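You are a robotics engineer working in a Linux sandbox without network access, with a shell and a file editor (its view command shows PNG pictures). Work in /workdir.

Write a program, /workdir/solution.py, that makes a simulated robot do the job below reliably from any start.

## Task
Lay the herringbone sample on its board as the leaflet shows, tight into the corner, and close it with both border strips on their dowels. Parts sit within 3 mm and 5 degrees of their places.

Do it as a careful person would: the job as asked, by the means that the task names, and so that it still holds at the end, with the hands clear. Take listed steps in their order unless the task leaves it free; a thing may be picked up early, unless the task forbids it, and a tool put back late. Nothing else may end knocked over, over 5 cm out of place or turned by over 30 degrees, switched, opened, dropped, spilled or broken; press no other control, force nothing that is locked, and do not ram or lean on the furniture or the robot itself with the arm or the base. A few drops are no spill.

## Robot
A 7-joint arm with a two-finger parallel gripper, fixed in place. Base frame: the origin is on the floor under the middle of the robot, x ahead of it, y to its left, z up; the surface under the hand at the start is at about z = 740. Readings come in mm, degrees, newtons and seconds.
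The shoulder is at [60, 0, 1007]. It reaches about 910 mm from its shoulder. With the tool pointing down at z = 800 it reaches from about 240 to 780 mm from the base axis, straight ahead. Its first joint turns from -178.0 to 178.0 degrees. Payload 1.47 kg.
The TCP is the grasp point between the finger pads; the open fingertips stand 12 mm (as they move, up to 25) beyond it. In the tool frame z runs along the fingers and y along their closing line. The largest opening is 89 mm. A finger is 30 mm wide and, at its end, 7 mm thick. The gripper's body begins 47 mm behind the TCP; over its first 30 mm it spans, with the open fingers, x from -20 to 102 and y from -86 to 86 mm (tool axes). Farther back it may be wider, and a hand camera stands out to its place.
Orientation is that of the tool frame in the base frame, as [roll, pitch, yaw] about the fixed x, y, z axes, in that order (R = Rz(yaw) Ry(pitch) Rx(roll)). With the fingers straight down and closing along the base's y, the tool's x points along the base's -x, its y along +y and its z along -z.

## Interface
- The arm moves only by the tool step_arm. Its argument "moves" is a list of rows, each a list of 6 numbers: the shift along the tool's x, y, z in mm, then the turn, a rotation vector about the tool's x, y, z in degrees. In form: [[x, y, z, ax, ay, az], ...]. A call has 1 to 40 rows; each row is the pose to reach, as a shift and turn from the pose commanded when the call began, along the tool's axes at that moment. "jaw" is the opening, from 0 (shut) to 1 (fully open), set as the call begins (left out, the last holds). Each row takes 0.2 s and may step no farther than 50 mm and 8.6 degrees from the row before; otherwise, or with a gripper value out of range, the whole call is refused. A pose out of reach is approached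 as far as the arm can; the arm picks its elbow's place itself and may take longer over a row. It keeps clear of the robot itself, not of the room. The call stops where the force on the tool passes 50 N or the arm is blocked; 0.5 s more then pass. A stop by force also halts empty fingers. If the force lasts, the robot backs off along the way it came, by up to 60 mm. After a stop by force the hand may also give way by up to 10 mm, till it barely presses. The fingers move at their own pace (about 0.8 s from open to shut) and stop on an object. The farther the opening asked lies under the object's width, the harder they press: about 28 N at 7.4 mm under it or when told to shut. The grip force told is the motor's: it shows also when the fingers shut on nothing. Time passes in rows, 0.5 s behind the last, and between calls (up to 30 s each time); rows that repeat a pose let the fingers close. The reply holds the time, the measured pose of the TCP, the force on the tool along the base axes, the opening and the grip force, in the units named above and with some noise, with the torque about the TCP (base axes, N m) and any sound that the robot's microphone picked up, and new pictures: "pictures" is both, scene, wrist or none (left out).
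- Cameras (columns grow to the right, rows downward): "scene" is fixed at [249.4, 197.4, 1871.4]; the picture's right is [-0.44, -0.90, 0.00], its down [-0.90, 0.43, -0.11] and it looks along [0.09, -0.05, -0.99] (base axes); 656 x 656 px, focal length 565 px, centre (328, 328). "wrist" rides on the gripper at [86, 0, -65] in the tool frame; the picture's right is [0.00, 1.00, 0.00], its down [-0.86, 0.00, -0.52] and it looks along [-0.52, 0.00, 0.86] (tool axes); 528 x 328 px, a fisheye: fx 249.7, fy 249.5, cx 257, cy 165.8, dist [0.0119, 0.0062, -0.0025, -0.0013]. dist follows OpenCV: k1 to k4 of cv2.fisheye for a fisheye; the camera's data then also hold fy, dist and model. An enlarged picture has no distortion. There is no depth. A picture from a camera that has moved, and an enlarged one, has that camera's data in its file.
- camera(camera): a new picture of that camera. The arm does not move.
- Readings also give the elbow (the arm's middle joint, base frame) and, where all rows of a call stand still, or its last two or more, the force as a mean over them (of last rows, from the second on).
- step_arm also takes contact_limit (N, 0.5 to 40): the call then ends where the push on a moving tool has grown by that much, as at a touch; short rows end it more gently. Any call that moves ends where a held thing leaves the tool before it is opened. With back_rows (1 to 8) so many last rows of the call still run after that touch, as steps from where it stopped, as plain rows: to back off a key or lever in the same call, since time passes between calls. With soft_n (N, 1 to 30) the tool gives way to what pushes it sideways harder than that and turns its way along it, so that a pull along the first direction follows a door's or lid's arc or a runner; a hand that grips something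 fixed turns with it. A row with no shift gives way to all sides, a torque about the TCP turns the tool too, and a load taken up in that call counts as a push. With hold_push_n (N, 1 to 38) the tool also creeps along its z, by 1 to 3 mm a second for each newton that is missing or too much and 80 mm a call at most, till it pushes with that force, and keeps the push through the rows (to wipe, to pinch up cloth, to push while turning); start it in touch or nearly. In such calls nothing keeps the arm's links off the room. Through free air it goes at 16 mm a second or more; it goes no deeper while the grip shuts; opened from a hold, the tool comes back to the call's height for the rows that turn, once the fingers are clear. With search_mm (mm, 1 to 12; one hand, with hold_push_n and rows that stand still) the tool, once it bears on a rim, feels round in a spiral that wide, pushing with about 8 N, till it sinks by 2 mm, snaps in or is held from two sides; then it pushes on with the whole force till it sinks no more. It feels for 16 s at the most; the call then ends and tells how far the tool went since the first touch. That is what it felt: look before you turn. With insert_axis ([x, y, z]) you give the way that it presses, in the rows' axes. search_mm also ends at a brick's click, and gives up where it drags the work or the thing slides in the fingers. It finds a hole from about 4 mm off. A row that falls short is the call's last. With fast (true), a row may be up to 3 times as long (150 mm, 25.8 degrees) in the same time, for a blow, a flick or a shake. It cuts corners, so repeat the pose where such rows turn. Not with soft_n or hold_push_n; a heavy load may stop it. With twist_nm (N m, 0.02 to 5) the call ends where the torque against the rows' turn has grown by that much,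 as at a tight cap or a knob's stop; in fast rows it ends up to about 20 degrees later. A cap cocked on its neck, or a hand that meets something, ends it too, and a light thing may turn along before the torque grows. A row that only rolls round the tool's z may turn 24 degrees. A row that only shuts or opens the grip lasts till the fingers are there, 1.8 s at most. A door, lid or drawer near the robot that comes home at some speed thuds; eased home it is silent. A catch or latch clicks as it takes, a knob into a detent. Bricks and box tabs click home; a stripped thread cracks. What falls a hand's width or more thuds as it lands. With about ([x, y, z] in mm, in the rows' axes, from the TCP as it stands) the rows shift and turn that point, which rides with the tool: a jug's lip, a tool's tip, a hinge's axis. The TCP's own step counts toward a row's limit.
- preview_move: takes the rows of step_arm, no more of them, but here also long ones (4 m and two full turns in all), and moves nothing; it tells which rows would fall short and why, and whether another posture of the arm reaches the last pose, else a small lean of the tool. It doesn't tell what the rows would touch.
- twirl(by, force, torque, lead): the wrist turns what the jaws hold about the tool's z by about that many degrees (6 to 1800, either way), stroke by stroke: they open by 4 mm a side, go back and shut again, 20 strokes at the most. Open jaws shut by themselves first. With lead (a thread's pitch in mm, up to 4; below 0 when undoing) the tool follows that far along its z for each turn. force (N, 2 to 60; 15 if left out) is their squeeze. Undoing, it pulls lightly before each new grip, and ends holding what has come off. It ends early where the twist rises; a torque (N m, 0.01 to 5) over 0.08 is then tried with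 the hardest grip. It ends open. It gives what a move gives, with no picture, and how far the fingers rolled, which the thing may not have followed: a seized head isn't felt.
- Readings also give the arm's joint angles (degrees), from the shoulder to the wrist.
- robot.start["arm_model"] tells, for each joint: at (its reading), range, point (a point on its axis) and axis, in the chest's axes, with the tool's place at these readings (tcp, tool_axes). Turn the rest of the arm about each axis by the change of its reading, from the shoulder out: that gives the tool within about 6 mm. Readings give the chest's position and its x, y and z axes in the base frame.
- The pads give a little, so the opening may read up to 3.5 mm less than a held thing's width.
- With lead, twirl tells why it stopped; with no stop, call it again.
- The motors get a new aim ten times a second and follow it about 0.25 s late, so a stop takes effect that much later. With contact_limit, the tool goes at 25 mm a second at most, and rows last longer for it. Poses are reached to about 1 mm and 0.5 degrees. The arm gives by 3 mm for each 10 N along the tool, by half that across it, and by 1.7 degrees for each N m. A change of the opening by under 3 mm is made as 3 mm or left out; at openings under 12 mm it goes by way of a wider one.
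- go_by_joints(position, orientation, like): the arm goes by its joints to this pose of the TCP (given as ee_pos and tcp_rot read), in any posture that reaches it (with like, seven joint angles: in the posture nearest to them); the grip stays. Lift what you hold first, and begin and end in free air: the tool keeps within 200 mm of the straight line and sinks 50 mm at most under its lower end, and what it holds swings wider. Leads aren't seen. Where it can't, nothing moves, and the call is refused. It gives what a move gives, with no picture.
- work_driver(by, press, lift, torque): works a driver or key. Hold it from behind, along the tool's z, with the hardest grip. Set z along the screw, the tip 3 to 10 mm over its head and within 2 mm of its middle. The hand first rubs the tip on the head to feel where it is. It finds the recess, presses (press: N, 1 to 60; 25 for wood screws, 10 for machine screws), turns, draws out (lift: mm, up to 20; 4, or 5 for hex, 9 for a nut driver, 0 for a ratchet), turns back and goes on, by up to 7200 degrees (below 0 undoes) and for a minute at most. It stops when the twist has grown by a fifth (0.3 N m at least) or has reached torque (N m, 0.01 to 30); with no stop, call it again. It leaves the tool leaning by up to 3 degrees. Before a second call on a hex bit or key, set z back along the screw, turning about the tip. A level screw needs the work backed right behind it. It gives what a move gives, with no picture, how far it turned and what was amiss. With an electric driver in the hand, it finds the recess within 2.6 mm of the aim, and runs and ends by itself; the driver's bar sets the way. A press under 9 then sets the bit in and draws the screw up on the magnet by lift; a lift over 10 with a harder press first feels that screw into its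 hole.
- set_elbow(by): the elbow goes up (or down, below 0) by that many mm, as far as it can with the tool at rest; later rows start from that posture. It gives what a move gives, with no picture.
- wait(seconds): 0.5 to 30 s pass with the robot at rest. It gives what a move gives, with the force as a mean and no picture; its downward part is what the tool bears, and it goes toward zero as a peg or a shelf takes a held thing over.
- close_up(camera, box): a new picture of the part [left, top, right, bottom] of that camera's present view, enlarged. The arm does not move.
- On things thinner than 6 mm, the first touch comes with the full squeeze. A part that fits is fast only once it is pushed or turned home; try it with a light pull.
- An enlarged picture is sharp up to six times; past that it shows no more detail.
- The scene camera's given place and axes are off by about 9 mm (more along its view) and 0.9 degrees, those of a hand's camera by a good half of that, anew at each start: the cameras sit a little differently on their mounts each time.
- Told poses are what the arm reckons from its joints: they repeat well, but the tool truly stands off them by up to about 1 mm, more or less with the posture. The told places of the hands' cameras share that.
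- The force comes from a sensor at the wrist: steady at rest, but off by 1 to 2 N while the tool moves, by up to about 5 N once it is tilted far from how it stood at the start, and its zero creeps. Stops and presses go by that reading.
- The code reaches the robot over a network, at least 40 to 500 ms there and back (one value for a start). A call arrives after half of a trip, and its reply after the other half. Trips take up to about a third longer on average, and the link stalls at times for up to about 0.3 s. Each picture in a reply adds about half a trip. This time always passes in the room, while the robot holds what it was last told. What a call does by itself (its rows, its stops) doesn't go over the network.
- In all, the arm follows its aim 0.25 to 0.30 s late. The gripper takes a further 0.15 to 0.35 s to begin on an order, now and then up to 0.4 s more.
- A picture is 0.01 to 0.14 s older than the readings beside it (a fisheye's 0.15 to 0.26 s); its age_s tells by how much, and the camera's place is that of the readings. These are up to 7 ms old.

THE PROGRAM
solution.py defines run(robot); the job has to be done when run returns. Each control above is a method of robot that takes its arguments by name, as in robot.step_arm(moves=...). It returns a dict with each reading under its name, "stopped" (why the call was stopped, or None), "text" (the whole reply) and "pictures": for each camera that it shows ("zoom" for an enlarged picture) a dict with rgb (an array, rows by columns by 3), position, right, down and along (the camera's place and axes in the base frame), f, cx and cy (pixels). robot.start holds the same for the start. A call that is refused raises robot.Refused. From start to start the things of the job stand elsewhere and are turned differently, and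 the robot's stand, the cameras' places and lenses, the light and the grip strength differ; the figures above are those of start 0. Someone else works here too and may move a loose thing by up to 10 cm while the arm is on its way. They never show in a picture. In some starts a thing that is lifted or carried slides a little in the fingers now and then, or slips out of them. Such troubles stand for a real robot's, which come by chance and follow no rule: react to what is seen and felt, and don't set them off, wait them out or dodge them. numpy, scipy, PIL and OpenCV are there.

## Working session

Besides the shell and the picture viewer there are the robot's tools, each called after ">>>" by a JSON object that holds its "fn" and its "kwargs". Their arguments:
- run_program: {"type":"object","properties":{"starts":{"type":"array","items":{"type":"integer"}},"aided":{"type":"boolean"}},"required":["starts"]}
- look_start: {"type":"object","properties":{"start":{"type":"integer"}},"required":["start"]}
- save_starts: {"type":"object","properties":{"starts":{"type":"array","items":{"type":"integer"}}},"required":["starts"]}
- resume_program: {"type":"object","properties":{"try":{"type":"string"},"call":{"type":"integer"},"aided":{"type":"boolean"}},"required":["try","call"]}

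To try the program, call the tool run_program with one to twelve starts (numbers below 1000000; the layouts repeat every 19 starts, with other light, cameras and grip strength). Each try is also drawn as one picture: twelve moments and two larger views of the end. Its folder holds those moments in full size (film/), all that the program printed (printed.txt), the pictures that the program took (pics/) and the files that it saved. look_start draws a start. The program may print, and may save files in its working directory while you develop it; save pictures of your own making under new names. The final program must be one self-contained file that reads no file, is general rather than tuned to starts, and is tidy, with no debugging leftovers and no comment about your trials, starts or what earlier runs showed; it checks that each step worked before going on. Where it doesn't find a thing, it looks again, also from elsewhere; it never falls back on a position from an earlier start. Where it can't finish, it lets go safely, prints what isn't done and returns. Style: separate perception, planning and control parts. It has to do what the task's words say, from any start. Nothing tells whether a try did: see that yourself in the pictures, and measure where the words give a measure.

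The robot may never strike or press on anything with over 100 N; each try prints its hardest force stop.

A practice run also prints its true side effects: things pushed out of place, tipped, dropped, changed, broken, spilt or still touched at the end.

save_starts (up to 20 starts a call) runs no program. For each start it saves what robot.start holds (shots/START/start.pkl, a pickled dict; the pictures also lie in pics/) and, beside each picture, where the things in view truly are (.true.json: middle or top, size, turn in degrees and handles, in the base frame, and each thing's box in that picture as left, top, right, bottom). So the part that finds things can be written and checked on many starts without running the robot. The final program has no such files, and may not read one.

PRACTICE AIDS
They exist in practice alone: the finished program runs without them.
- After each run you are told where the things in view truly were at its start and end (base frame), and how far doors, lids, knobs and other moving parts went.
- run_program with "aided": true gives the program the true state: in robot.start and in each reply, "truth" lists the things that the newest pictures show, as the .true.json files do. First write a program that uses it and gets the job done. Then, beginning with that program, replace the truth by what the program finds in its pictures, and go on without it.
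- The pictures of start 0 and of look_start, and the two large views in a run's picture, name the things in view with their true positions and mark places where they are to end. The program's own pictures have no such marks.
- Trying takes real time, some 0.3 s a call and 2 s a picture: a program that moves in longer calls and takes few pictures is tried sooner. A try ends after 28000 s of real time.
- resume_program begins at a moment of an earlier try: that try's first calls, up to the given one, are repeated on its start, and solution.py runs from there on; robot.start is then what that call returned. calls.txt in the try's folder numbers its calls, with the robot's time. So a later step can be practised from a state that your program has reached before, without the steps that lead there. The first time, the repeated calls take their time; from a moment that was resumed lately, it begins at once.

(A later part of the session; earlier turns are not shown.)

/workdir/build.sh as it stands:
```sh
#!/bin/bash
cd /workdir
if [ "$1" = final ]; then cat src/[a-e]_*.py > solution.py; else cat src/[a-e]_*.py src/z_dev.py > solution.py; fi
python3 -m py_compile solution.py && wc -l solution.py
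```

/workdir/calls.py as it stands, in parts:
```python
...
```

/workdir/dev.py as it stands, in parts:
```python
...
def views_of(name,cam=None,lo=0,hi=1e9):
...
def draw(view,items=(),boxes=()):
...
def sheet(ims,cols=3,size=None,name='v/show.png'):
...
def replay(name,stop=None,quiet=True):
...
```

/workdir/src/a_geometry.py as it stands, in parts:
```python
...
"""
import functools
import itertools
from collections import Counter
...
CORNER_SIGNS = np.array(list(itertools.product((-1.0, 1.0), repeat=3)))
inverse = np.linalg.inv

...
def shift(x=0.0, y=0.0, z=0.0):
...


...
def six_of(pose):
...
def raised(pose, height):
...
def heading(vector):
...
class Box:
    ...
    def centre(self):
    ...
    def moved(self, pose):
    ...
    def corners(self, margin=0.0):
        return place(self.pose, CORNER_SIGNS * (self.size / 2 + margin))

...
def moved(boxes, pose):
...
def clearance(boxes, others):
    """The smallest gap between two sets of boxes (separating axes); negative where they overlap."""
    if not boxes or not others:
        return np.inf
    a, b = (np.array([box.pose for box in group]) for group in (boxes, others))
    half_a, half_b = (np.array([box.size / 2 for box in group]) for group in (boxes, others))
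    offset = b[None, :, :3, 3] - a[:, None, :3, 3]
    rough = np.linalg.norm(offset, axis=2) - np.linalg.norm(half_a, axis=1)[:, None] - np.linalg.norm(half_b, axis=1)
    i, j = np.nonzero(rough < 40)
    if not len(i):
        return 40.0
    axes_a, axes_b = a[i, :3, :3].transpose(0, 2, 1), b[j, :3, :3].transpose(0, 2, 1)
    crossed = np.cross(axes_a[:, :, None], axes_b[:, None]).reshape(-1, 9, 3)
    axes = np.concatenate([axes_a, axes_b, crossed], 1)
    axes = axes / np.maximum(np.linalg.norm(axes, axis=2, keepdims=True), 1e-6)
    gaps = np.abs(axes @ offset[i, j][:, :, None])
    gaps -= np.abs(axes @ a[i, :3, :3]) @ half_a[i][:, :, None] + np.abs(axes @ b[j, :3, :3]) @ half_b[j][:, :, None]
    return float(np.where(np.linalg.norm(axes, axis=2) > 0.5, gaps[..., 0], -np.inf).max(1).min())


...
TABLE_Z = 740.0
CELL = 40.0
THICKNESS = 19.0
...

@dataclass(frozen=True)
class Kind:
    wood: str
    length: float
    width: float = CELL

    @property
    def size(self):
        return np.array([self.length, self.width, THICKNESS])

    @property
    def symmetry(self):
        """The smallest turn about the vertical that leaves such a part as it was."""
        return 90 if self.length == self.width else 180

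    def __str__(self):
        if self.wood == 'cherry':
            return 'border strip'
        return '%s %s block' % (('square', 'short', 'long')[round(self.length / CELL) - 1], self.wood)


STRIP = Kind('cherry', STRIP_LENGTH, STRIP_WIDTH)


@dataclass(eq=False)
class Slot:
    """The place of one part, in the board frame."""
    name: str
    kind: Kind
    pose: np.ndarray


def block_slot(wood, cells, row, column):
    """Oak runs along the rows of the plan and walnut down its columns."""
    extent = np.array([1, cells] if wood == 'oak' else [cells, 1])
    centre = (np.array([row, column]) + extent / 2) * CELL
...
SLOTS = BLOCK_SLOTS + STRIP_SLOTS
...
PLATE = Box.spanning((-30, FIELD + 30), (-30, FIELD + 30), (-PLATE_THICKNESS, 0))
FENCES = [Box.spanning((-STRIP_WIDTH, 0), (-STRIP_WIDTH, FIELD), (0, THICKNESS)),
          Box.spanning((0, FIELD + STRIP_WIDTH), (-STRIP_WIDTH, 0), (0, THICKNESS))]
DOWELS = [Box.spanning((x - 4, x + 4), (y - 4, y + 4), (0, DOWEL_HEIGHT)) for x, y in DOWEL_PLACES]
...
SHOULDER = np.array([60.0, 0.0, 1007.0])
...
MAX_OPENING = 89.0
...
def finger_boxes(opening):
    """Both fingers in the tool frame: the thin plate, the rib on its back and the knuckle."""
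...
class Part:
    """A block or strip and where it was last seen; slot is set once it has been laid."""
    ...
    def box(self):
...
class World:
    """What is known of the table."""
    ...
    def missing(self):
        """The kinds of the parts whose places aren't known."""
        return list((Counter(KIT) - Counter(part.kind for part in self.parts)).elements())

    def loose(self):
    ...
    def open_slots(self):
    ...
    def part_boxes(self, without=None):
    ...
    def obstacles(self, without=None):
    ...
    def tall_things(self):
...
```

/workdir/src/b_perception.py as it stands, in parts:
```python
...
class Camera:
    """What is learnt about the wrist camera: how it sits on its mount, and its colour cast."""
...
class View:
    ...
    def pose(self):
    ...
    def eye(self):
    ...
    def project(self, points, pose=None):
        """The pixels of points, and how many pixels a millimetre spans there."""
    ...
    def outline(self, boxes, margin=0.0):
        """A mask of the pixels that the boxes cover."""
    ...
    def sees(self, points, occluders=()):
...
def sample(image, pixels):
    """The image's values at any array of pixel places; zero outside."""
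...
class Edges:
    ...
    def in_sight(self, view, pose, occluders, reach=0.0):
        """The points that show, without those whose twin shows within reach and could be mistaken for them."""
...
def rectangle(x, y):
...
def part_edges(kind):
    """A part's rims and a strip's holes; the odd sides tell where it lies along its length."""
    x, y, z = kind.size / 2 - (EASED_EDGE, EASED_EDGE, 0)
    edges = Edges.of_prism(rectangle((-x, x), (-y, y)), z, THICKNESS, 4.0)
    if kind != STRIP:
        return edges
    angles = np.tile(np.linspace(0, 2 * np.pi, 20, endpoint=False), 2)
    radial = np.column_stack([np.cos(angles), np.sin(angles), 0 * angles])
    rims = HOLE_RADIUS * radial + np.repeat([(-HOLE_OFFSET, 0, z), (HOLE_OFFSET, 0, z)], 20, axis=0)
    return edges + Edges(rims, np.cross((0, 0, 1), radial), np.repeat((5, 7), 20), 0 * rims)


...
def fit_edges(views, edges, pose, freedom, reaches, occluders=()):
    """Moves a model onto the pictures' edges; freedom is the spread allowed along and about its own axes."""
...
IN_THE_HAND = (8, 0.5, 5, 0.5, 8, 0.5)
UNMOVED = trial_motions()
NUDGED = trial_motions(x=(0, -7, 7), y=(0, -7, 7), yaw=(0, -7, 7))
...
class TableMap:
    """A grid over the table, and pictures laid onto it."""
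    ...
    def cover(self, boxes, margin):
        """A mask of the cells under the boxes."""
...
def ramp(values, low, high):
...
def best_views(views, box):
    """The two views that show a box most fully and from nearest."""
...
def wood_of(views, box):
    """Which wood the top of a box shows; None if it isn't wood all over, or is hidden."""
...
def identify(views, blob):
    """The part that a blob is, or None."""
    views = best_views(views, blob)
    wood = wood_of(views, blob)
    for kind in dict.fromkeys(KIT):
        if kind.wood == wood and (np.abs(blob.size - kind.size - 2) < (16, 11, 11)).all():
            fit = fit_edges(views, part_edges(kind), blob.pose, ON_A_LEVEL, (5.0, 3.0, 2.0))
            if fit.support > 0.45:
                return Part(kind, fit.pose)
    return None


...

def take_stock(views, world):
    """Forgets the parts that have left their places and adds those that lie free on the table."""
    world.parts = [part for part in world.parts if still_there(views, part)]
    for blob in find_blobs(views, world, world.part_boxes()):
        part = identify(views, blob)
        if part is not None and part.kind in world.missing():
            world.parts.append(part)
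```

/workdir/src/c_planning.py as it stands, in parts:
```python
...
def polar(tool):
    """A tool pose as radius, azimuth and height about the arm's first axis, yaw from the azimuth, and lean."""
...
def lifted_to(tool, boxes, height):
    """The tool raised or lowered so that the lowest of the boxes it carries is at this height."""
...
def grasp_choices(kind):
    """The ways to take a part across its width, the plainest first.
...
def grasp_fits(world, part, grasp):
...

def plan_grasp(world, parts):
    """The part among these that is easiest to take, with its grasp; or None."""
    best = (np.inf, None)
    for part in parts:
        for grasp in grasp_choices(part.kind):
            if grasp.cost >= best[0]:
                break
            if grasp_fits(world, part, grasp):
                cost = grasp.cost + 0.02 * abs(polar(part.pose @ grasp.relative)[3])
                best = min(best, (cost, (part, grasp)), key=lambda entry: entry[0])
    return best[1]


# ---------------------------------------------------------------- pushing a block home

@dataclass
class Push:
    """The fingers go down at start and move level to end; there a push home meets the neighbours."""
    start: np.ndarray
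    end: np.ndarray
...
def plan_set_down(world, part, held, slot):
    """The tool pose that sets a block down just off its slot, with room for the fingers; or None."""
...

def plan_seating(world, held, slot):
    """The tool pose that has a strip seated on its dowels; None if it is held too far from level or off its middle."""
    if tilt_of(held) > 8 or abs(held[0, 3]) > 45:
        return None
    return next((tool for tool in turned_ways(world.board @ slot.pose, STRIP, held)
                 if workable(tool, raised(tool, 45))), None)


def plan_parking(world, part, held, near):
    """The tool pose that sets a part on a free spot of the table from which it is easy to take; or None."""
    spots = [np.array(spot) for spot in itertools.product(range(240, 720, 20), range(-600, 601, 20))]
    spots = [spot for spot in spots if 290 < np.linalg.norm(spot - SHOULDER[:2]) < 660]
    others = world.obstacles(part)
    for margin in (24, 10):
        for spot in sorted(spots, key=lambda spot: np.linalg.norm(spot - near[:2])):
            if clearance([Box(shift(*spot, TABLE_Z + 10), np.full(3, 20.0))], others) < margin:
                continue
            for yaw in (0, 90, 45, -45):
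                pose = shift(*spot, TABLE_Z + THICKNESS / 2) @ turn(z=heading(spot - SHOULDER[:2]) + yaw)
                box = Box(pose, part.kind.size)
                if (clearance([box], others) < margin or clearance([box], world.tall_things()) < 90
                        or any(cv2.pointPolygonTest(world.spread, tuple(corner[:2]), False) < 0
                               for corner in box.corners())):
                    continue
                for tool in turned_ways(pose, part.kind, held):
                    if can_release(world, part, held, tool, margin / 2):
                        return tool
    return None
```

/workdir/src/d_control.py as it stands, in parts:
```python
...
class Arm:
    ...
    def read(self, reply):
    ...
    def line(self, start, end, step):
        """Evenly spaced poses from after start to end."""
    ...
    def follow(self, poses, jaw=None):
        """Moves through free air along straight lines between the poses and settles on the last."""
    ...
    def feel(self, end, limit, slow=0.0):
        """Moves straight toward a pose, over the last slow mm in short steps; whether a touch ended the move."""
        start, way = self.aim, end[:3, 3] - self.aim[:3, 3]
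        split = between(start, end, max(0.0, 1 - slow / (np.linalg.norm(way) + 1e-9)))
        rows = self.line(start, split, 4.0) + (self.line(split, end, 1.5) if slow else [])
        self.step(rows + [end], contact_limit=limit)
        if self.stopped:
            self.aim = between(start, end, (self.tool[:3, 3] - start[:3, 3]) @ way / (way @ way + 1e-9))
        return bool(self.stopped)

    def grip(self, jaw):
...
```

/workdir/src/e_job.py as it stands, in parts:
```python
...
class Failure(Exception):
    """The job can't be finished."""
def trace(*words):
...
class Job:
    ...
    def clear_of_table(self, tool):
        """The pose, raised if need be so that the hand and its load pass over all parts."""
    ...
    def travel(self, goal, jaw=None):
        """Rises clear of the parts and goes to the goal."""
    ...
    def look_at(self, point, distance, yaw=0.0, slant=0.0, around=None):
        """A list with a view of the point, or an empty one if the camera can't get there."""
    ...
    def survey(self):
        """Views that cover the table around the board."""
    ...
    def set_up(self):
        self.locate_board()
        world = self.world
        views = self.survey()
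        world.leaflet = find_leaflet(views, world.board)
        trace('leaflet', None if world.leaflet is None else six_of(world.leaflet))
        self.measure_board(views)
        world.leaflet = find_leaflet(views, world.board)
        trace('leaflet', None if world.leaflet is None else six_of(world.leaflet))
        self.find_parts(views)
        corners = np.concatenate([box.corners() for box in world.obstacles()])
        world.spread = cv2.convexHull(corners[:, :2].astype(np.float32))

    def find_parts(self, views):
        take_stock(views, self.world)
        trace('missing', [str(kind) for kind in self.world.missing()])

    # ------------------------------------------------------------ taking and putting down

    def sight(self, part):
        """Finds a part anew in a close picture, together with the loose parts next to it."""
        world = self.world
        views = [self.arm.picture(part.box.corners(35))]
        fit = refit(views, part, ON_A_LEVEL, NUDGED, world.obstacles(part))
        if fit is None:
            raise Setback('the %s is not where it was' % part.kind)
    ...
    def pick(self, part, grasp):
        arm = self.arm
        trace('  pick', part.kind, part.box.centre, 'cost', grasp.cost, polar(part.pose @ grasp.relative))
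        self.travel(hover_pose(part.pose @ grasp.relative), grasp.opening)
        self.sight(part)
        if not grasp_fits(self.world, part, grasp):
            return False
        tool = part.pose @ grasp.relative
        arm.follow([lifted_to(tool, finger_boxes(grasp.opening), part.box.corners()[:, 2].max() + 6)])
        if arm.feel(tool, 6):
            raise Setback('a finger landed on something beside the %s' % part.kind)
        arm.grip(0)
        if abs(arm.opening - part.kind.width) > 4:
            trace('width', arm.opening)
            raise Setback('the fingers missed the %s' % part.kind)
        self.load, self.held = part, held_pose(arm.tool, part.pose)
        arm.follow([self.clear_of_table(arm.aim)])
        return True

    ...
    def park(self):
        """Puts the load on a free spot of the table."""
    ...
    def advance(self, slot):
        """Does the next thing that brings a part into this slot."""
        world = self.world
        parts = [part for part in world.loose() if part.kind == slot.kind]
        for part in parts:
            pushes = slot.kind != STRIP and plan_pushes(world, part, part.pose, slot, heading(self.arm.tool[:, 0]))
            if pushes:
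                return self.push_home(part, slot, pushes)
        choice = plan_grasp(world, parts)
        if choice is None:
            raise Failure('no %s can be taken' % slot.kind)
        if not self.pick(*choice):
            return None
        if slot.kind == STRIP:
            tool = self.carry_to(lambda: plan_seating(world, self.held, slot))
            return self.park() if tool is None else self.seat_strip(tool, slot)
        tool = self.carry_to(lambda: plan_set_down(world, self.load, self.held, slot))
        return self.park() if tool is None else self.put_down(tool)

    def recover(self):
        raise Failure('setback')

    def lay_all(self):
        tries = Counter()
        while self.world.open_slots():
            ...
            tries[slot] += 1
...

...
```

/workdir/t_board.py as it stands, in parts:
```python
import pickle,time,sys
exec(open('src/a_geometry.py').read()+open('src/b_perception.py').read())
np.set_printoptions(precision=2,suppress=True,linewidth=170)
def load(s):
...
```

```bash
cd /workdir && python3 - <<'EOF'
s=open('src/e_job.py').read()
s=s.replace('''        self.find_parts(views)
        corners''','''        take_stock(views, world)
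        trace('missing', [str(kind) for kind in self.world.missing()])
        corners''')
a=s.index('    def find_parts');b=s.index('    # ------------------------------------------------------------ taking and')
s=s[:a]+'''    def find_parts(self, near):
        """Takes stock around a point and, if parts are still missing, of the whole table."""
        world = self.world
        spot = np.r_[near[:2], TABLE_Z]
        take_stock(self.look_at(spot, 330, heading(spot - SHOULDER), -8), world)
        trace('missing', [str(kind) for kind in world.missing()])
        if world.missing():
            take_stock(self.survey(), world)
            trace('missing', [str(kind) for kind in world.missing()])
        if world.missing():
            for yaw in (-70, 0, 70):
                self.look_at(spot, 260, heading(spot - SHOULDER) + yaw, -25)
            raise Failure('lost')

'''+s[b:]
s=s.replace('''        arm.follow([lifted_to(tool, finger_boxes(grasp.opening), part.box.corners()[:, 2].max() + 6)])
''','''        arm.follow([shift(*part.pose[:3, 2] * 22) @ tool])
''')
a=s.index('    def recover');b=s.index('    def lay_all')
s=s[:a]+'''    def empty_hand(self):
        """Sets down gently whatever the hand still holds, and raises it."""
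        arm, world = self.arm, self.world
        if self.load is not None and arm.opening > 5:
            tool = plan_parking(world, self.load, self.held, arm.tool[:3, 3])
            with contextlib.suppress(Setback):
                arm.follow([raised(arm.aim, 30)])
                if tool is not None:
                    self.travel(raised(self.clear_of_table(tool), 30))
            arm.feel(lifted_to(arm.aim, finger_boxes(arm.opening), TABLE_Z + 2), 4)
        if self.load is not None:
            world.parts.remove(self.load)
            self.load = None
        if arm.jaw == 0 and arm.opening > 5:
            arm.grip(min(arm.opening + 10, MAX_OPENING))
        arm.follow([raised(arm.aim, max(TABLE_Z + 120 - arm.aim[2, 3], 0))])

    def recover(self):
        for _ in range(3):
            with contextlib.suppress(Setback):
                self.empty_hand()
                return self.find_parts(self.arm.tool[:3, 3])
        raise Failure('the hand could not get free')

'''+s[b:]
open('src/e_job.py','w').write(s)
s=open('src/a_geometry.py').read().replace('import functools\n','import contextlib\nimport functools\n',1)
open('src/a_geometry.py','w').write(s)
s=open('src/b_perception.py').read()
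s=s.replace('''    views = best_views(views, blob)
    wood = wood_of(views, blob)
''','''    if not np.any([view.sees(blob.corners(5)) for view in views], axis=0).all():
        return None
    views = best_views(views, blob)
    wood = wood_of(views, blob)
''')
open('src/b_perception.py','w').write(s)
s=open('src/d_control.py').read()
s=s.replace('''        rows = self.line(start, split, 4.0) + (self.line(split, end, 1.5) if slow else [])
''','''        rows = self.line(start, split, max(4.0, np.linalg.norm(way) / 20)) + (self.line(split, end, 1.5) if slow else [])
''')
open('src/d_control.py','w').write(s)
EOF
./build.sh
```

```text
1579 solution.py
```

>>> {"fn": "run_program", "kwargs": {"starts": [0]}}

```text
start 0: the program ran to its end; ended at 639 s after 383 calls; force stops 0; side effects: none; picture: runs/015_start0/film.png
truly, at the start (base frame, mm): long oak block middle [303.0, 451.0, 749.0], turned -78.0 degrees; square walnut block middle [655.0, -148.0, 749.0], turned -81.0 degrees; long walnut block middle [292.0, -330.0, 749.0], turned 58.0 degrees; long oak block middle [378.0, 414.0, 749.0], turned -88.0 degrees; square oak block middle [283.0, 65.0, 749.0], turned -174.0 degrees; short walnut block middle [457.0, -178.0, 749.0], turned -8.0 degrees; long walnut block middle [379.0, -366.0, 749.0], turned -91.0 degrees; long oak block middle [489.0, 428.0, 749.0], turned -110.0 degrees; short oak block middle [290.0, 221.0, 749.0], turned 95.0 degrees; long walnut block middle [454.0, -281.0, 749.0], turned 83.0 degrees; long walnut block middle [518.0, -355.0, 749.0], turned -89.0 degrees; long oak block middle [488.0, 228.0, 749.0], turned -152.0 degrees; short walnut block middle [320.0, -191.0, 749.0], turned -59.0 degrees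; short oak block middle [648.0, 331.0, 749.0], turned 108.0 degrees; square walnut block middle [651.0, -284.0, 749.0], turned 137.0 degrees; square oak block middle [327.0, 305.0, 749.0], turned 16.0 degrees
truly, at the end (base frame, mm): long oak block middle [303.0, 451.0, 749.0], turned -78.0 degrees; square walnut block middle [655.0, -148.0, 749.0], turned -81.0 degrees; long walnut block middle [436.0, 91.0, 761.0], turned -180.0 degrees; long oak block middle [476.0, 11.0, 761.0], turned -90.0 degrees; square oak block middle [283.0, 65.0, 749.0], turned -174.0 degrees; short walnut block middle [457.0, -178.0, 749.0], turned -8.0 degrees; long walnut block middle [476.0, 131.0, 761.0], turned 0.0 degrees; long oak block middle [516.0, 51.0, 761.0], turned -90.0 degrees; short oak block middle [301.0, -181.0, 749.0], turned -37.0 degrees; long walnut block middle [454.0, -281.0, 749.0], turned 83.0 degrees; long walnut block middle [518.0, -355.0, 749.0], turned -89.0 degrees; long oak block middle [556.0, 91.0, 761.0], turned -90.0 degrees; short walnut block middle [536.0, -29.0, 761.0], turned 0.0 degrees; short oak block middle [648.0, 331.0, 749.0], turned 108.0 degrees; square walnut block middle [556.0, 11.0, 761.0], turned 180.0 degrees; square oak block middle [396.0, 131.0, 761.0], turned 0.0 degrees
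Not finished: the short oak block at row 6, column 1 would not go into its place.
calls 383 cpu 16
```

```bash
cd /workdir && grep -v -E 'push (False|True) (False|True) ' runs/015_start0/trace.txt | sed -n '32,75p' | cut -c1-150; grep push runs/015_start0/trace.txt | awk '$3=="True"{printf "%s:%s ",$4,$5}'
```

```text
[140]   laid long oak block at row 2, column 2 [-1.1 -0.3  0. ] 0.07 0.99
[140] square oak block at row 5, column 1 1
[140]   pick square oak block [326.7 304.9 749.5] cost 0.0 [405.1  48.8 770.1 -33.   -0.   -0. ]
[142]   sight square oak block [-0.5 -0.2  0.2] 1.0
[148]   hold [ 1.7 -0.5 -1.2  0.  -0.6 -0.1] 0.97
[150]   down True -0.9 [-0.4  0.1  0.9  0.2  0.1  0.1]
[151] square oak block at row 5, column 1 2
[169]   laid square oak block at row 5, column 1 [-1.6  0.2  0. ] 0.09 1.0
[169] long walnut block at row 3, column 2 1
[169]   pick long walnut block [ 291.6 -329.4  749.5] cost 0.0 [402.6 -54.9 770.1 -66.9   0.    0. ]
[172]   sight long walnut block [ 1.2 -0.2  0.1] 0.99
[179]   hold [-0.7 -0.5  0.1 -0.  -0.3 -0.1] 0.96
[181]   down True 0.3 [-0.1 -0.4 -0.3 -0.2 -0.1 -0.3]
[182] long walnut block at row 3, column 2 2
[200]   laid long walnut block at row 3, column 2 [-1.4 -1.1  0. ] 0.1 0.97
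[200] short walnut block at row 1, column 5 1
[200]   pick short walnut block [ 319.2 -190.3  749.5] cost 0.0 [321.5 -36.3 770.1 -22.9   0.    0. ]
[203]   sight short walnut block [-0.5 -0.2 -0.1] 1.0
[209]   hold [ 0.6 -0.1 -0.8 -0.1 -0.7 -0. ] 0.95
[211]   down True -0.7 [ 0.   0.2  0.7  0.1 -0.2  0.1]
[212] short walnut block at row 1, column 5 2
[230]   laid short walnut block at row 1, column 5 [-0.7 -1.5  0. ] -0.1 1.0
[230] long oak block at row 3, column 3 1
[230]   pick long oak block [378.  414.  749.5] cost 0.0 [522.1  52.5 770.1  38.9  -0.    0. ]
[234]   sight long oak block [-0.   0.2  0.2] 1.0
[241]   hold [-0.5 -0.2 -0.3  0.   0.7 -0. ] 0.95
[243]   down True -0.2 [ 0.   0.1  0.2 -0.2 -0.2 -0.1]
[244] long oak block at row 3, column 3 2
[262]   laid long oak block at row 3, column 3 [-1.1 -0.7  0. ] -0.32 1.0
[262] short oak block at row 6, column 1 1
[262]   pick short oak block [289.7 220.3 749.5] cost 0.0 [318.3  43.8 770.1  51.1   0.    0. ]
[264]   sight short oak block [ 0.4 -0.3  0.1] 1.0
[271]   hold [-0.8  0.5 -0.4 -0.   0.2  0.1] 0.96
[273]   down True 0.1 [ 0.2 -0.2 -0.1 -0.  -0.1  0.3]
[274] short oak block at row 6, column 1 2
[274]   pick short oak block [ 300.3 -179.9  749.5] cost 0.0 [300.2 -36.8 770.1  -0.3   0.    0. ]
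[277]   sight short oak block [ 0.3 -0.2  0.1] 1.0
[283]   hold [-0.9  0.4 -0.4  0.   0.8 -0. ] 0.95
[285]   down True 0.0 [ 0.1 -0.2 -0.  -0.2  0.1 -0.2]
[286] short oak block at row 6, column 1 3
[286]   pick short oak block [ 300.2 -179.9  749.5] cost 0.0 [300.1 -36.8 770.1   0.1   0.    0. ]
[289]   sight short oak block [ 0.3 -0.1  0. ] 1.0
[295]   hold [-0.4  0.2 -0.3 -0.   0.3 -0.1] 0.96
[297]   down True -0.1 [ 0.4 -0.2  0.1  0.1  0.2 -0.1]
True:0.3 True:1.1 True:1.4 True:0.7 True:0.9 True:1.1 True:1.1 True:2.2 True:0.4 True:1.8 True:2.0 True:1.1 True:1.2 True:1.7 True:1.1 True:2.0 
```

```bash
cd /workdir && python3 - <<'EOF'
s=open('src/c_planning.py').read()
a=s.index('def plan_grasp');b=s.index('# ---------------------------------------------------------------- pushing')
s=s[:a]+'''def plan_grasp(world, parts):
    """The part among these to take next, with its grasp; or None. Easy grasps and parts at the board go first."""
    best_cost, best = np.inf, None
    for part in parts:
        remoteness = 0.5 * clearance([part.box], [PLATE.moved(world.board)]) - 100 * lies_on_something(part)
        for grasp in grasp_choices(part.kind):
            if grasp.cost + remoteness >= best_cost:
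                break
            cost = grasp.cost + remoteness + 0.02 * abs(polar(part.pose @ grasp.relative)[3])
            if cost < best_cost and grasp_fits(world, part, grasp):
                best_cost, best = cost, (part, grasp)
    return best


def lies_on_something(part):
    return part.box.centre[2] > TABLE_Z + THICKNESS / 2 + 3


'''+s[b:]
s=s.replace('''def plan_seating(''','''def parts_in_the_way(world, part, slot):
    """The other loose parts that have to go before this part can be laid in its slot."""
    others = [other for other in world.loose() if other is not part]
    strays = [other for other in others if lies_on_something(other)]
    level = grasp_choices(slot.kind)[0].relative
    if strays or slot.kind == STRIP or plan_set_down(world, part, inverse(level), slot) is not None:
        return strays
    zone = Box(world.board @ shift(35, 35) @ slot.pose, slot.kind.size + (70, 70, 0))
    return [other for other in others if clearance([other.box], [zone]) < 0]


def plan_seating(''')
s=s.replace('''                if (clearance([box], others) < margin or clearance([box], world.tall_things()) < 90
''','''                if (clearance([box], others) < margin or clearance([box], world.tall_things()) < 90
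                        or clearance([box], [PLATE.moved(world.board)]) < 2 * margin + 10
''')
open('src/c_planning.py','w').write(s)
s=open('src/a_geometry.py').read()
s=s.replace('''    """The smallest gap between two sets of boxes (separating axes); negative where they overlap."""''','''    """The smallest gap between two sets of boxes (separating axes), up to FAR; negative where they overlap."""''')
s=s.replace("        return np.inf\n    a, b","        return FAR\n    a, b").replace("rough < 40","rough < FAR").replace("return 40.0","return FAR")
s=s.replace("    return float(np.where(np.linalg.norm(axes, axis=2) > 0.5, gaps[..., 0], -np.inf).max(1).min())","    return min(FAR, np.where(np.linalg.norm(axes, axis=2) > 0.5, gaps[..., 0], -np.inf).max(1).min())")
s=s.replace("inverse = np.linalg.inv","FAR = 90.0\ninverse = np.linalg.inv")
open('src/a_geometry.py','w').write(s)
s=open('src/c_planning.py').read()
s=s.replace("clearance([box], world.tall_things()) < 90","clearance([box], world.tall_things()) < FAR").replace("remoteness = 0.5 * clearance([part.box], [PLATE.moved(world.board)])","remoteness = 0.5 * min(clearance([part.box], [PLATE.moved(world.board)]), 45)")
open('src/c_planning.py','w').write(s)
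s=open('src/e_job.py').read()
s=s.replace('''        if not self.pick(*choice):
            return None
''','''        hindrance = plan_grasp(world, parts_in_the_way(world, choice[0], slot))
        if not self.pick(*(hindrance or choice)):
            return None
        if hindrance:
            return self.park()
''')
open('src/e_job.py','w').write(s)
EOF
./build.sh; cat > t1.py <<'EOF'
from dev import *
job=replay('015_start0',262);w=job.world;slot=w.open_slots()[0]
p,g=plan_grasp(w,[p for p in w.loose() if p.kind==slot.kind]);print([(str(q.kind),q.box.centre) for q in parts_in_the_way(w,p,slot)])
EOF
git stash -q 2>/dev/null; python3 t1.py
```

```text
1600 solution.py
replay: diverged at 82: step_arm for close_up
[]
```

>>> {"fn": "run_program", "kwargs": {"starts": [0]}}

```text
start 0: the program ran to its end; ended at 688 s after 388 calls; force stops 0; side effects: none; picture: runs/016_start0/film.png
truly, at the start (base frame, mm): long oak block middle [303.0, 451.0, 749.0], turned -78.0 degrees; square walnut block middle [655.0, -148.0, 749.0], turned -81.0 degrees; long walnut block middle [292.0, -330.0, 749.0], turned 58.0 degrees; long oak block middle [378.0, 414.0, 749.0], turned -88.0 degrees; square oak block middle [283.0, 65.0, 749.0], turned -174.0 degrees; short walnut block middle [457.0, -178.0, 749.0], turned -8.0 degrees; long walnut block middle [379.0, -366.0, 749.0], turned -91.0 degrees; long oak block middle [489.0, 428.0, 749.0], turned -110.0 degrees; short oak block middle [290.0, 221.0, 749.0], turned 95.0 degrees; long walnut block middle [454.0, -281.0, 749.0], turned 83.0 degrees; long walnut block middle [518.0, -355.0, 749.0], turned -89.0 degrees; long oak block middle [488.0, 228.0, 749.0], turned -152.0 degrees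; short walnut block middle [320.0, -191.0, 749.0], turned -59.0 degrees; short oak block middle [648.0, 331.0, 749.0], turned 108.0 degrees; square walnut block middle [651.0, -284.0, 749.0], turned 137.0 degrees; square oak block middle [327.0, 305.0, 749.0], turned 16.0 degrees
truly, at the end (base frame, mm): long oak block middle [476.0, 11.0, 761.0], turned -90.0 degrees; square walnut block middle [556.0, 11.0, 761.0], turned 0.0 degrees; long walnut block middle [437.0, 91.0, 761.0], turned -180.0 degrees; long oak block middle [443.0, 441.0, 749.0], turned -87.0 degrees; square oak block middle [362.0, 282.0, 749.0], turned -137.0 degrees; short walnut block middle [457.0, -180.0, 749.0], turned -8.0 degrees; long walnut block middle [476.0, 131.0, 761.0], turned 0.0 degrees; long oak block middle [516.0, 51.0, 761.0], turned -90.0 degrees; short oak block middle [357.0, 111.0, 761.0], turned 90.0 degrees; long walnut block middle [397.0, 51.0, 761.0], turned -180.0 degrees; long walnut block middle [494.0, -152.0, 760.0], turned -10.0 degrees; long oak block middle [556.0, 91.0, 761.0], turned -90.0 degrees; short walnut block middle [536.0, -28.0, 761.0], turned 0.0 degrees; short oak block middle [648.0, 331.0, 749.0], turned 108.0 degrees; square walnut block middle [651.0, -284.0, 749.0], turned 137.0 degrees; square oak block middle [397.0, 131.0, 761.0], turned 0.0 degrees
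Taking stock again: the arm was stopped (stopped in row 3: the held thing left the tool; the commanded pose is now the measured one).
Taking stock again: the fingers missed the long oak block.
Taking stock again: the arm was stopped (stopped in row 21: the held thing left the tool; the commanded pose is now the measured one).
Not finished: lost.
calls 388 cpu 16
```

```bash
cd /workdir && git rev-parse --is-inside-work-tree 2>&1 | head -1; grep -c parts_in_the_way solution.py src/c_planning.py src/e_job.py; grep -B2 -A2 -E 'Taking' runs/016_start0/trace.txt | cut -c1-130; python3 calls.py 016_start0 360 368 60; cat > t1.py <<'EOF'
from dev import *
V,cam=views_of('016_start0',None,360);print(list(V));V=list(V.values())
sheet([draw(v) for v in [V[-9]]+V[-3:]],4,400)
EOF
python3 t1.py
```

```text
bash: line 64: git: command not found
solution.py:2
src/c_planning.py:1
src/e_job.py:1
[20]   pick long oak block [487.4 227.5 749.5] cost 0.0 [484.2  28.  770.1  -0.2   0.    0. ]
[22]   sight long oak block [0.1 0.4 0.3] 1.0
[26] Taking stock again: the arm was stopped (stopped in row 3: the held thing left the tool; the commanded pose is now the measur
[32] missing []
[32] long oak block at row 1, column 1 2
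--
[245]   sight long oak block [0.1 0.5 0.1] 1.0
[248] width 0.0
[248] Taking stock again: the fingers missed the long oak block.
[251] missing []
[251] long oak block at row 3, column 3 2
--
[357]   pick long walnut block [ 518.  -354.5  749.5] cost 25.0 [579.2 -37.7 776.6 -51.6  -0.   -0. ]
[359]   sight long walnut block [ 0.3 -0.1 -0.1] 0.97
[364] Taking stock again: the arm was stopped (stopped in row 21: the held thing left the tool; the commanded pose is now the meas
[370] missing ['long walnut block']
[380] missing ['long walnut block']
360 2 rows [-0.3 -0.  43.1  0.   0.   0.2] {} -> 627.9 [519.1, -353.8, 799.0] [-179.9, -0.1, -89.4] F [-0.4, 0.1, -0.4] w 48.0  
361 7 rows [ 0.1  0.2 22.1 -0.  -0.   0. ] {'contact_limit': 6} -> 630.0 [518.5, -354.0, 777.2] [-179.9, -0.1, -89.5] F [0.0, 0.0, -0.3] w 48.0  
362 1 rows [ 0.  0.  0. -0. -0.  0.] {} -> 632.0 [518.3, -354.0, 776.8] [-180.0, -0.1, -89.5] F [-0.1, -0.1, -0.3] w 39.8  
363 3 rows [  0.    0.  -47.3  -0.   -0.    0. ] {} -> 633.2 [518.6, -354.0, 824.3] [-180.0, -0.1, -89.5] F [0.0, -0.1, -1.0] w 39.8  
364 21 rows [-244.9   19.1    0.1    0.1    0.1  -81.3] {} -> 637.9 [496.7, -108.5, 823.1] [179.8, -0.2, -8.1] F [0.2, 0.3, -0.5] w 21.4 stopped in row 21: the held thing left the tool; the command 
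365 2 rows [  0.1   0.1 -30.    0.   -0.   -0. ] {} -> 639.1 [496.4, -108.3, 853.3] [179.8, -0.3, -8.2] F [0.1, 0.0, -0.5] w 0.0  
366 9 rows [-15.1 155.3  -0.2   0.3  -0.1 -20.1] {} -> 641.5 [460.0, -260.5, 853.4] [-180.0, -0.3, 12.2] F [0.0, 0.3, -0.4] w 0.0  
367 21 rows [-0.2  0.  87.3  0.   0.  -0. ] {'contact_limit': 4} -> 646.4 [459.5, -260.2, 766.2] [-180.0, -0.3, 12.1] F [-0.2, 0.0, -0.2] w 0.0  
368 4 rows [  0.2  -0.  -93.6   0.    0.   -0. ] {} -> 647.9 [459.0, -260.1, 859.9] [-180.0, -0.3, 12.1] F [-0.2, 0.0, -0.3] w 0.0  
[370, 372, 374, 376, 378, 380, 383, 385, 387]
```

View /workdir/v/show.png

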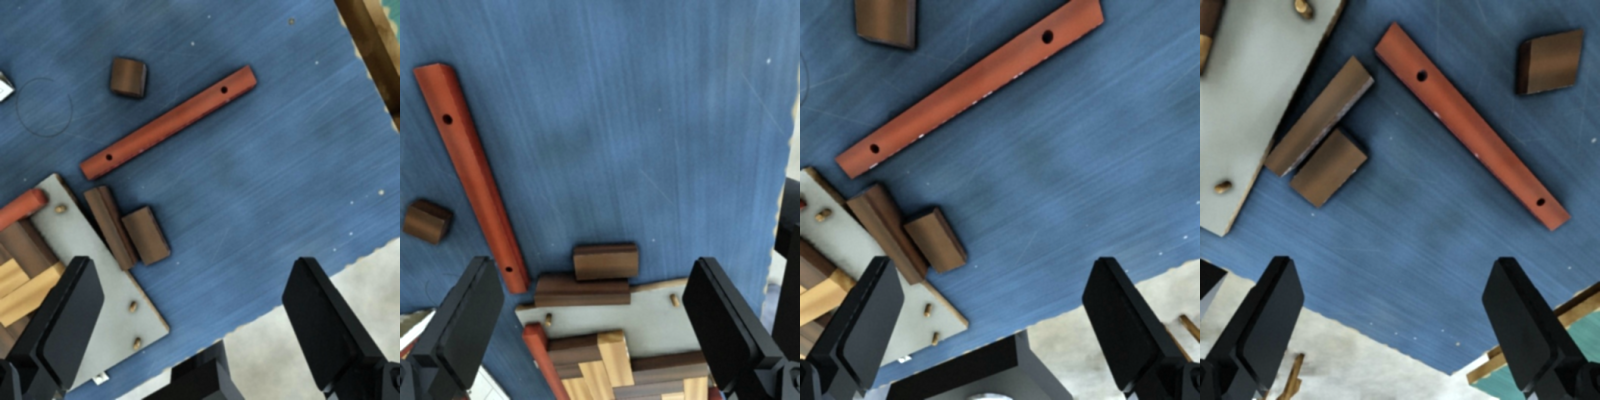

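```bash
cd /workdir && cat > t1.py <<'EOF'
from dev import *
job=replay('016_start0');w=job.world
pickle.dump(dict(board=w.board,leaflet=w.leaflet,spread=w.spread,mount=job.arm.camera.mount,white=job.arm.camera.white,parts=[(p.kind.wood,p.kind.length,p.kind.width,19.0,p.pose,None if p.slot is None else SLOTS.index(p.slot)) for p in w.parts]),open('s016.pkl','wb'))
print(len(w.parts))
EOF
python3 t1.py | tail -2
python3 - <<'EOF'
s=open('src/a_geometry.py').read()
a=s.index('@dataclass(frozen=True)\nclass Kind');b=s.index("STRIP = Kind(")
s=s[:a]+'''@dataclass(frozen=True)
class Kind:
    """A sort of part, with its measures as it lies."""
    wood: str
    length: float
    width: float = CELL
    height: float = THICKNESS

    @property
    def size(self):
        return np.array([self.length, self.width, self.height])

    @property
    def symmetry(self):
        """The smallest turn about the vertical that leaves such a part as it was."""
        return 90 if self.length == self.width else 180

    @property
    def flat(self):
        return Kind(self.wood, *sorted(self.size, reverse=True))

    @property
    def stances(self):
        """The part lying flat, on its side and, if it is short enough to stand so, on its end."""
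        length, width, height = self.flat.size
        sizes = [(length, width, height), (length, height, width)] + [(width, height, length)] * int(length == 2 * CELL)
        return [Kind(self.wood, *size) for size in sizes]

    def __str__(self):
        if self.wood == 'cherry':
            return 'border strip'
        return '%s %s block' % (('square', 'short', 'long')[round(self.flat.length / CELL) - 1], self.wood)


'''+s[b:]
s=s.replace("Counter(part.kind for part in self.parts)","Counter(part.kind.flat for part in self.parts)")
open('src/a_geometry.py','w').write(s)

s=open('src/b_perception.py').read()
s=s.replace("rectangle((-x, x), (-y, y)), z, THICKNESS, 4.0)","rectangle((-x, x), (-y, y)), z, kind.height, 4.0)")
s=s.replace("UNMOVED = trial","ANY_WAY = (5, 5, 5, 8, 8, 8)\nUNMOVED = trial")
s+='''

# ---------------------------------------------------------------- a part that has fallen

def novelty(view, world):
    """Where a picture shows wood (1) or bare ground (-1) apart from the known things, and where it has new edges."""
    tones = view.tones()
    wooden = ramp(tones[..., 0], 0.0, 0.2)
    tops = moved(FENCES, world.board) + world.part_boxes()
    plate_rim = view.outline([PLATE.moved(world.board)], 1.0) - view.outline([lid_of(PLATE.moved(world.board))], -1.0)
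    known = np.maximum(view.outline(tops + moved(DOWELS, world.board), 1.0), plate_rim)
    for box in tops:
        face = view.outline([lid_of(box)], -1.5) > 0
        if face.any():
            known[face] = 1 - ramp(np.abs(tones[face] - np.median(tones[face], axis=0)).sum(1), 0.4, 0.7)
    slopes = [cv2.Sobel(view.rgb, cv2.CV_32F, *order) for order in ((1, 0), (0, 1))]
    edges = ramp(np.linalg.norm(np.dstack(slopes), axis=2) / (2 * view.brightness + 60), 0.1, 0.35)
    for box in tops + [PLATE.moved(world.board)]:
        for shape in (box, lid_of(box)):
            edges *= 1 - view.outline([shape], 1.8) + view.outline([shape], -1.8) if shape is box else (
                1 - view.outline([shape], 1.8) + view.outline([shape], -1.8))
    return np.dstack([wooden * (1 - known) - (1 - wooden), edges]) * view.open_area[..., None]


def lid_of(box):
    """The top face of a box, as a box with no height."""
    return Box(box.pose @ shift(z=box.size[2] / 2), box.size * (1, 1, 0))


def search_part(views, world, kind, near):
    """Looks for a part around a point, however it has come to rest; the part, or None."""
    table = TableMap(1.5)
    ground = np.full((table.rows, table.columns), TABLE_Z, np.float32)
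    for box in world.obstacles():
        ground = np.maximum(ground, table.cover([box], -2.0) * np.float32(box.corners()[:, 2].max()))
    maps = {view: novelty(view, world) for view in views}
    found = []
    for stance in kind.stances:
        for pose in likely_poses(maps, table, ground, stance, near):
            fit = fit_edges(views, part_edges(stance), pose, ANY_WAY, (5.0, 3.0, 2.0, 1.5), world.obstacles())
            merit = fit.support + pose_scores(maps, stance, fit.pose[None])[0]
            found.append((merit, fit.support, Part(stance, fit.pose)))
    found.sort(key=lambda entry: -entry[0])
    trace('search', [(round(m, 2), round(s, 2), p.kind.height) for m, s, p in found])
    merit, support, part = found[0]
    return part if support > 0.5 and merit > 1.2 else None


def pose_scores(maps, kind, poses):
    """For each pose, how much of the part would cover new wood and how much of its rim new edges."""
    body = np.array(list(itertools.product(np.linspace(-1, 1, 5), (-1, 0, 1), (-1, 1)))) * (kind.size / 2 - 2)
    rim = part_edges(kind).points[part_edges(kind).side >= 0]
    points = np.r_[body, rim[np.linspace(0, len(rim) - 1, 26).astype(int)]]
    points = points @ poses[:, :3, :3].transpose(0, 2, 1) + poses[:, None, :3, 3]
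    values = np.mean([sample(image, view.project(points)[0]) for view, image in maps.items()], axis=0)
    return values[:, :len(body), 0].mean(1) + values[:, len(body):, 1].mean(1)


def likely_poses(maps, table, ground, kind, near):
    """The best resting poses of a few swarms of guesses that are narrowed down step by step."""
    random = np.random.default_rng(0)
    underside = np.array(list(itertools.product(np.linspace(-1, 1, 13), np.linspace(-1, 1, 5), [-1]))) * kind.size / 2

    def resting(guesses):
        poses = np.tile(np.eye(4), (len(guesses), 1, 1))
        poses[:, :3, :3] = Rotation.from_euler('ZYX', guesses[:, 2:5], degrees=True).as_matrix()
        poses[:, :2, 3] = guesses[:, :2]
        points = underside @ poses[:, :3, :3].transpose(0, 2, 1) + poses[:, None, :3, 3]
        below = sample(ground, (points[..., :2] - table.LOW) / table.step)
        poses[:, 2, 3] = (below - points[..., 2]).max(1) + np.maximum(guesses[:, 5], -2)
        return poses

    steepness = min(1.0, 70 / kind.length)
    spread = np.array([8, 8, 12 * steepness, 8 * steepness, 12, 3])
    blurred = [{view: cv2.GaussianBlur(image, (0, 0), blur) for view, image in maps.items()} for blur in (7, 4, 2, 1)]
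    best = []
    for yaw in np.arange(0, 180, 45):
        guesses = random.uniform((*near[:2] - 110, yaw - 25, 0, 0, 0), (*near[:2] + 110, yaw + 25, 0, 0, 0), (3000, 6))
        for step in range(12):
            scores = pose_scores(blurred[step // 3], kind, resting(guesses)) - 0.005 * np.abs(guesses[:, 5])
            elite = guesses[np.argsort(-scores)[:30]]
            guesses = np.r_[elite, np.repeat(elite, 12, axis=0) + random.normal(size=(360, 6)) * spread * 0.82 ** step]
            guesses[:, 3:5] = np.clip(guesses[:, 3:5], -50, 50)
        best.append(resting(elite[:1])[0])
    return best
'''
s=s.replace('''        for shape in (box, lid_of(box)):
            edges *= 1 - view.outline([shape], 1.8) + view.outline([shape], -1.8) if shape is box else (
                1 - view.outline([shape], 1.8) + view.outline([shape], -1.8))
''','''        for shape in (box, lid_of(box)):
            edges *= 1 - view.outline([shape], 1.8) + view.outline([shape], -1.8)
''')
open('src/b_perception.py','w').write(s)
s=open('src/a_geometry.py').read()
s=s.replace("CORNER_SIGNS * (self.size / 2 + margin))","CORNER_SIGNS * np.maximum(self.size / 2 + margin, 0))")
open('src/a_geometry.py','w').write(s)
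s=open('dev.py').read()
s+='''
def world_of(d):
    w=World(d['board']);w.leaflet=d['leaflet'];w.spread=d['spread'];cam=Camera();cam.mount=d['mount'];cam.white=d['white']
    w.parts=[Part(Kind(*p[:4]),p[4],None if p[5] is None else SLOTS[p[5]]) for p in d['parts']]
    return w,cam
'''
open('dev.py','w').write(s)
EOF
cat > t1.py <<'EOF'
from dev import *
w,cam=world_of(pickle.load(open('s016.pkl','rb')))
V,cam=views_of('016_start0',cam,383);V=list(V.values())
t=time.time();p=search_part(V,w,w.missing()[0],np.array([496.,-108]));print(time.time()-t,p and (p.kind,six_of(p.pose)))
ims=[draw(v,[(part_edges(p.kind).in_sight(v,p.pose,()),p.pose)] if p else []) for v in V]
for v in V:
    n=novelty(v,w);ims.append(np.dstack([n[...,0]*127+127,n[...,1]*255,n[...,0]*127+127]).astype(np.uint8))
sheet(ims,3,400)
EOF
python3 t1.py
```

```text
replay: diverged at 371: step_arm for close_up
18Traceback (most recent call last):
  File "/workdir/t1.py", line 4, in <module>
    t=time.time();p=search_part(V,w,w.missing()[0],np.array([496.,-108]));print(time.time()-t,p and (p.kind,six_of(p.pose)))
                                    ~~~~~~~~~~~^^^
IndexError: list index out of range
```

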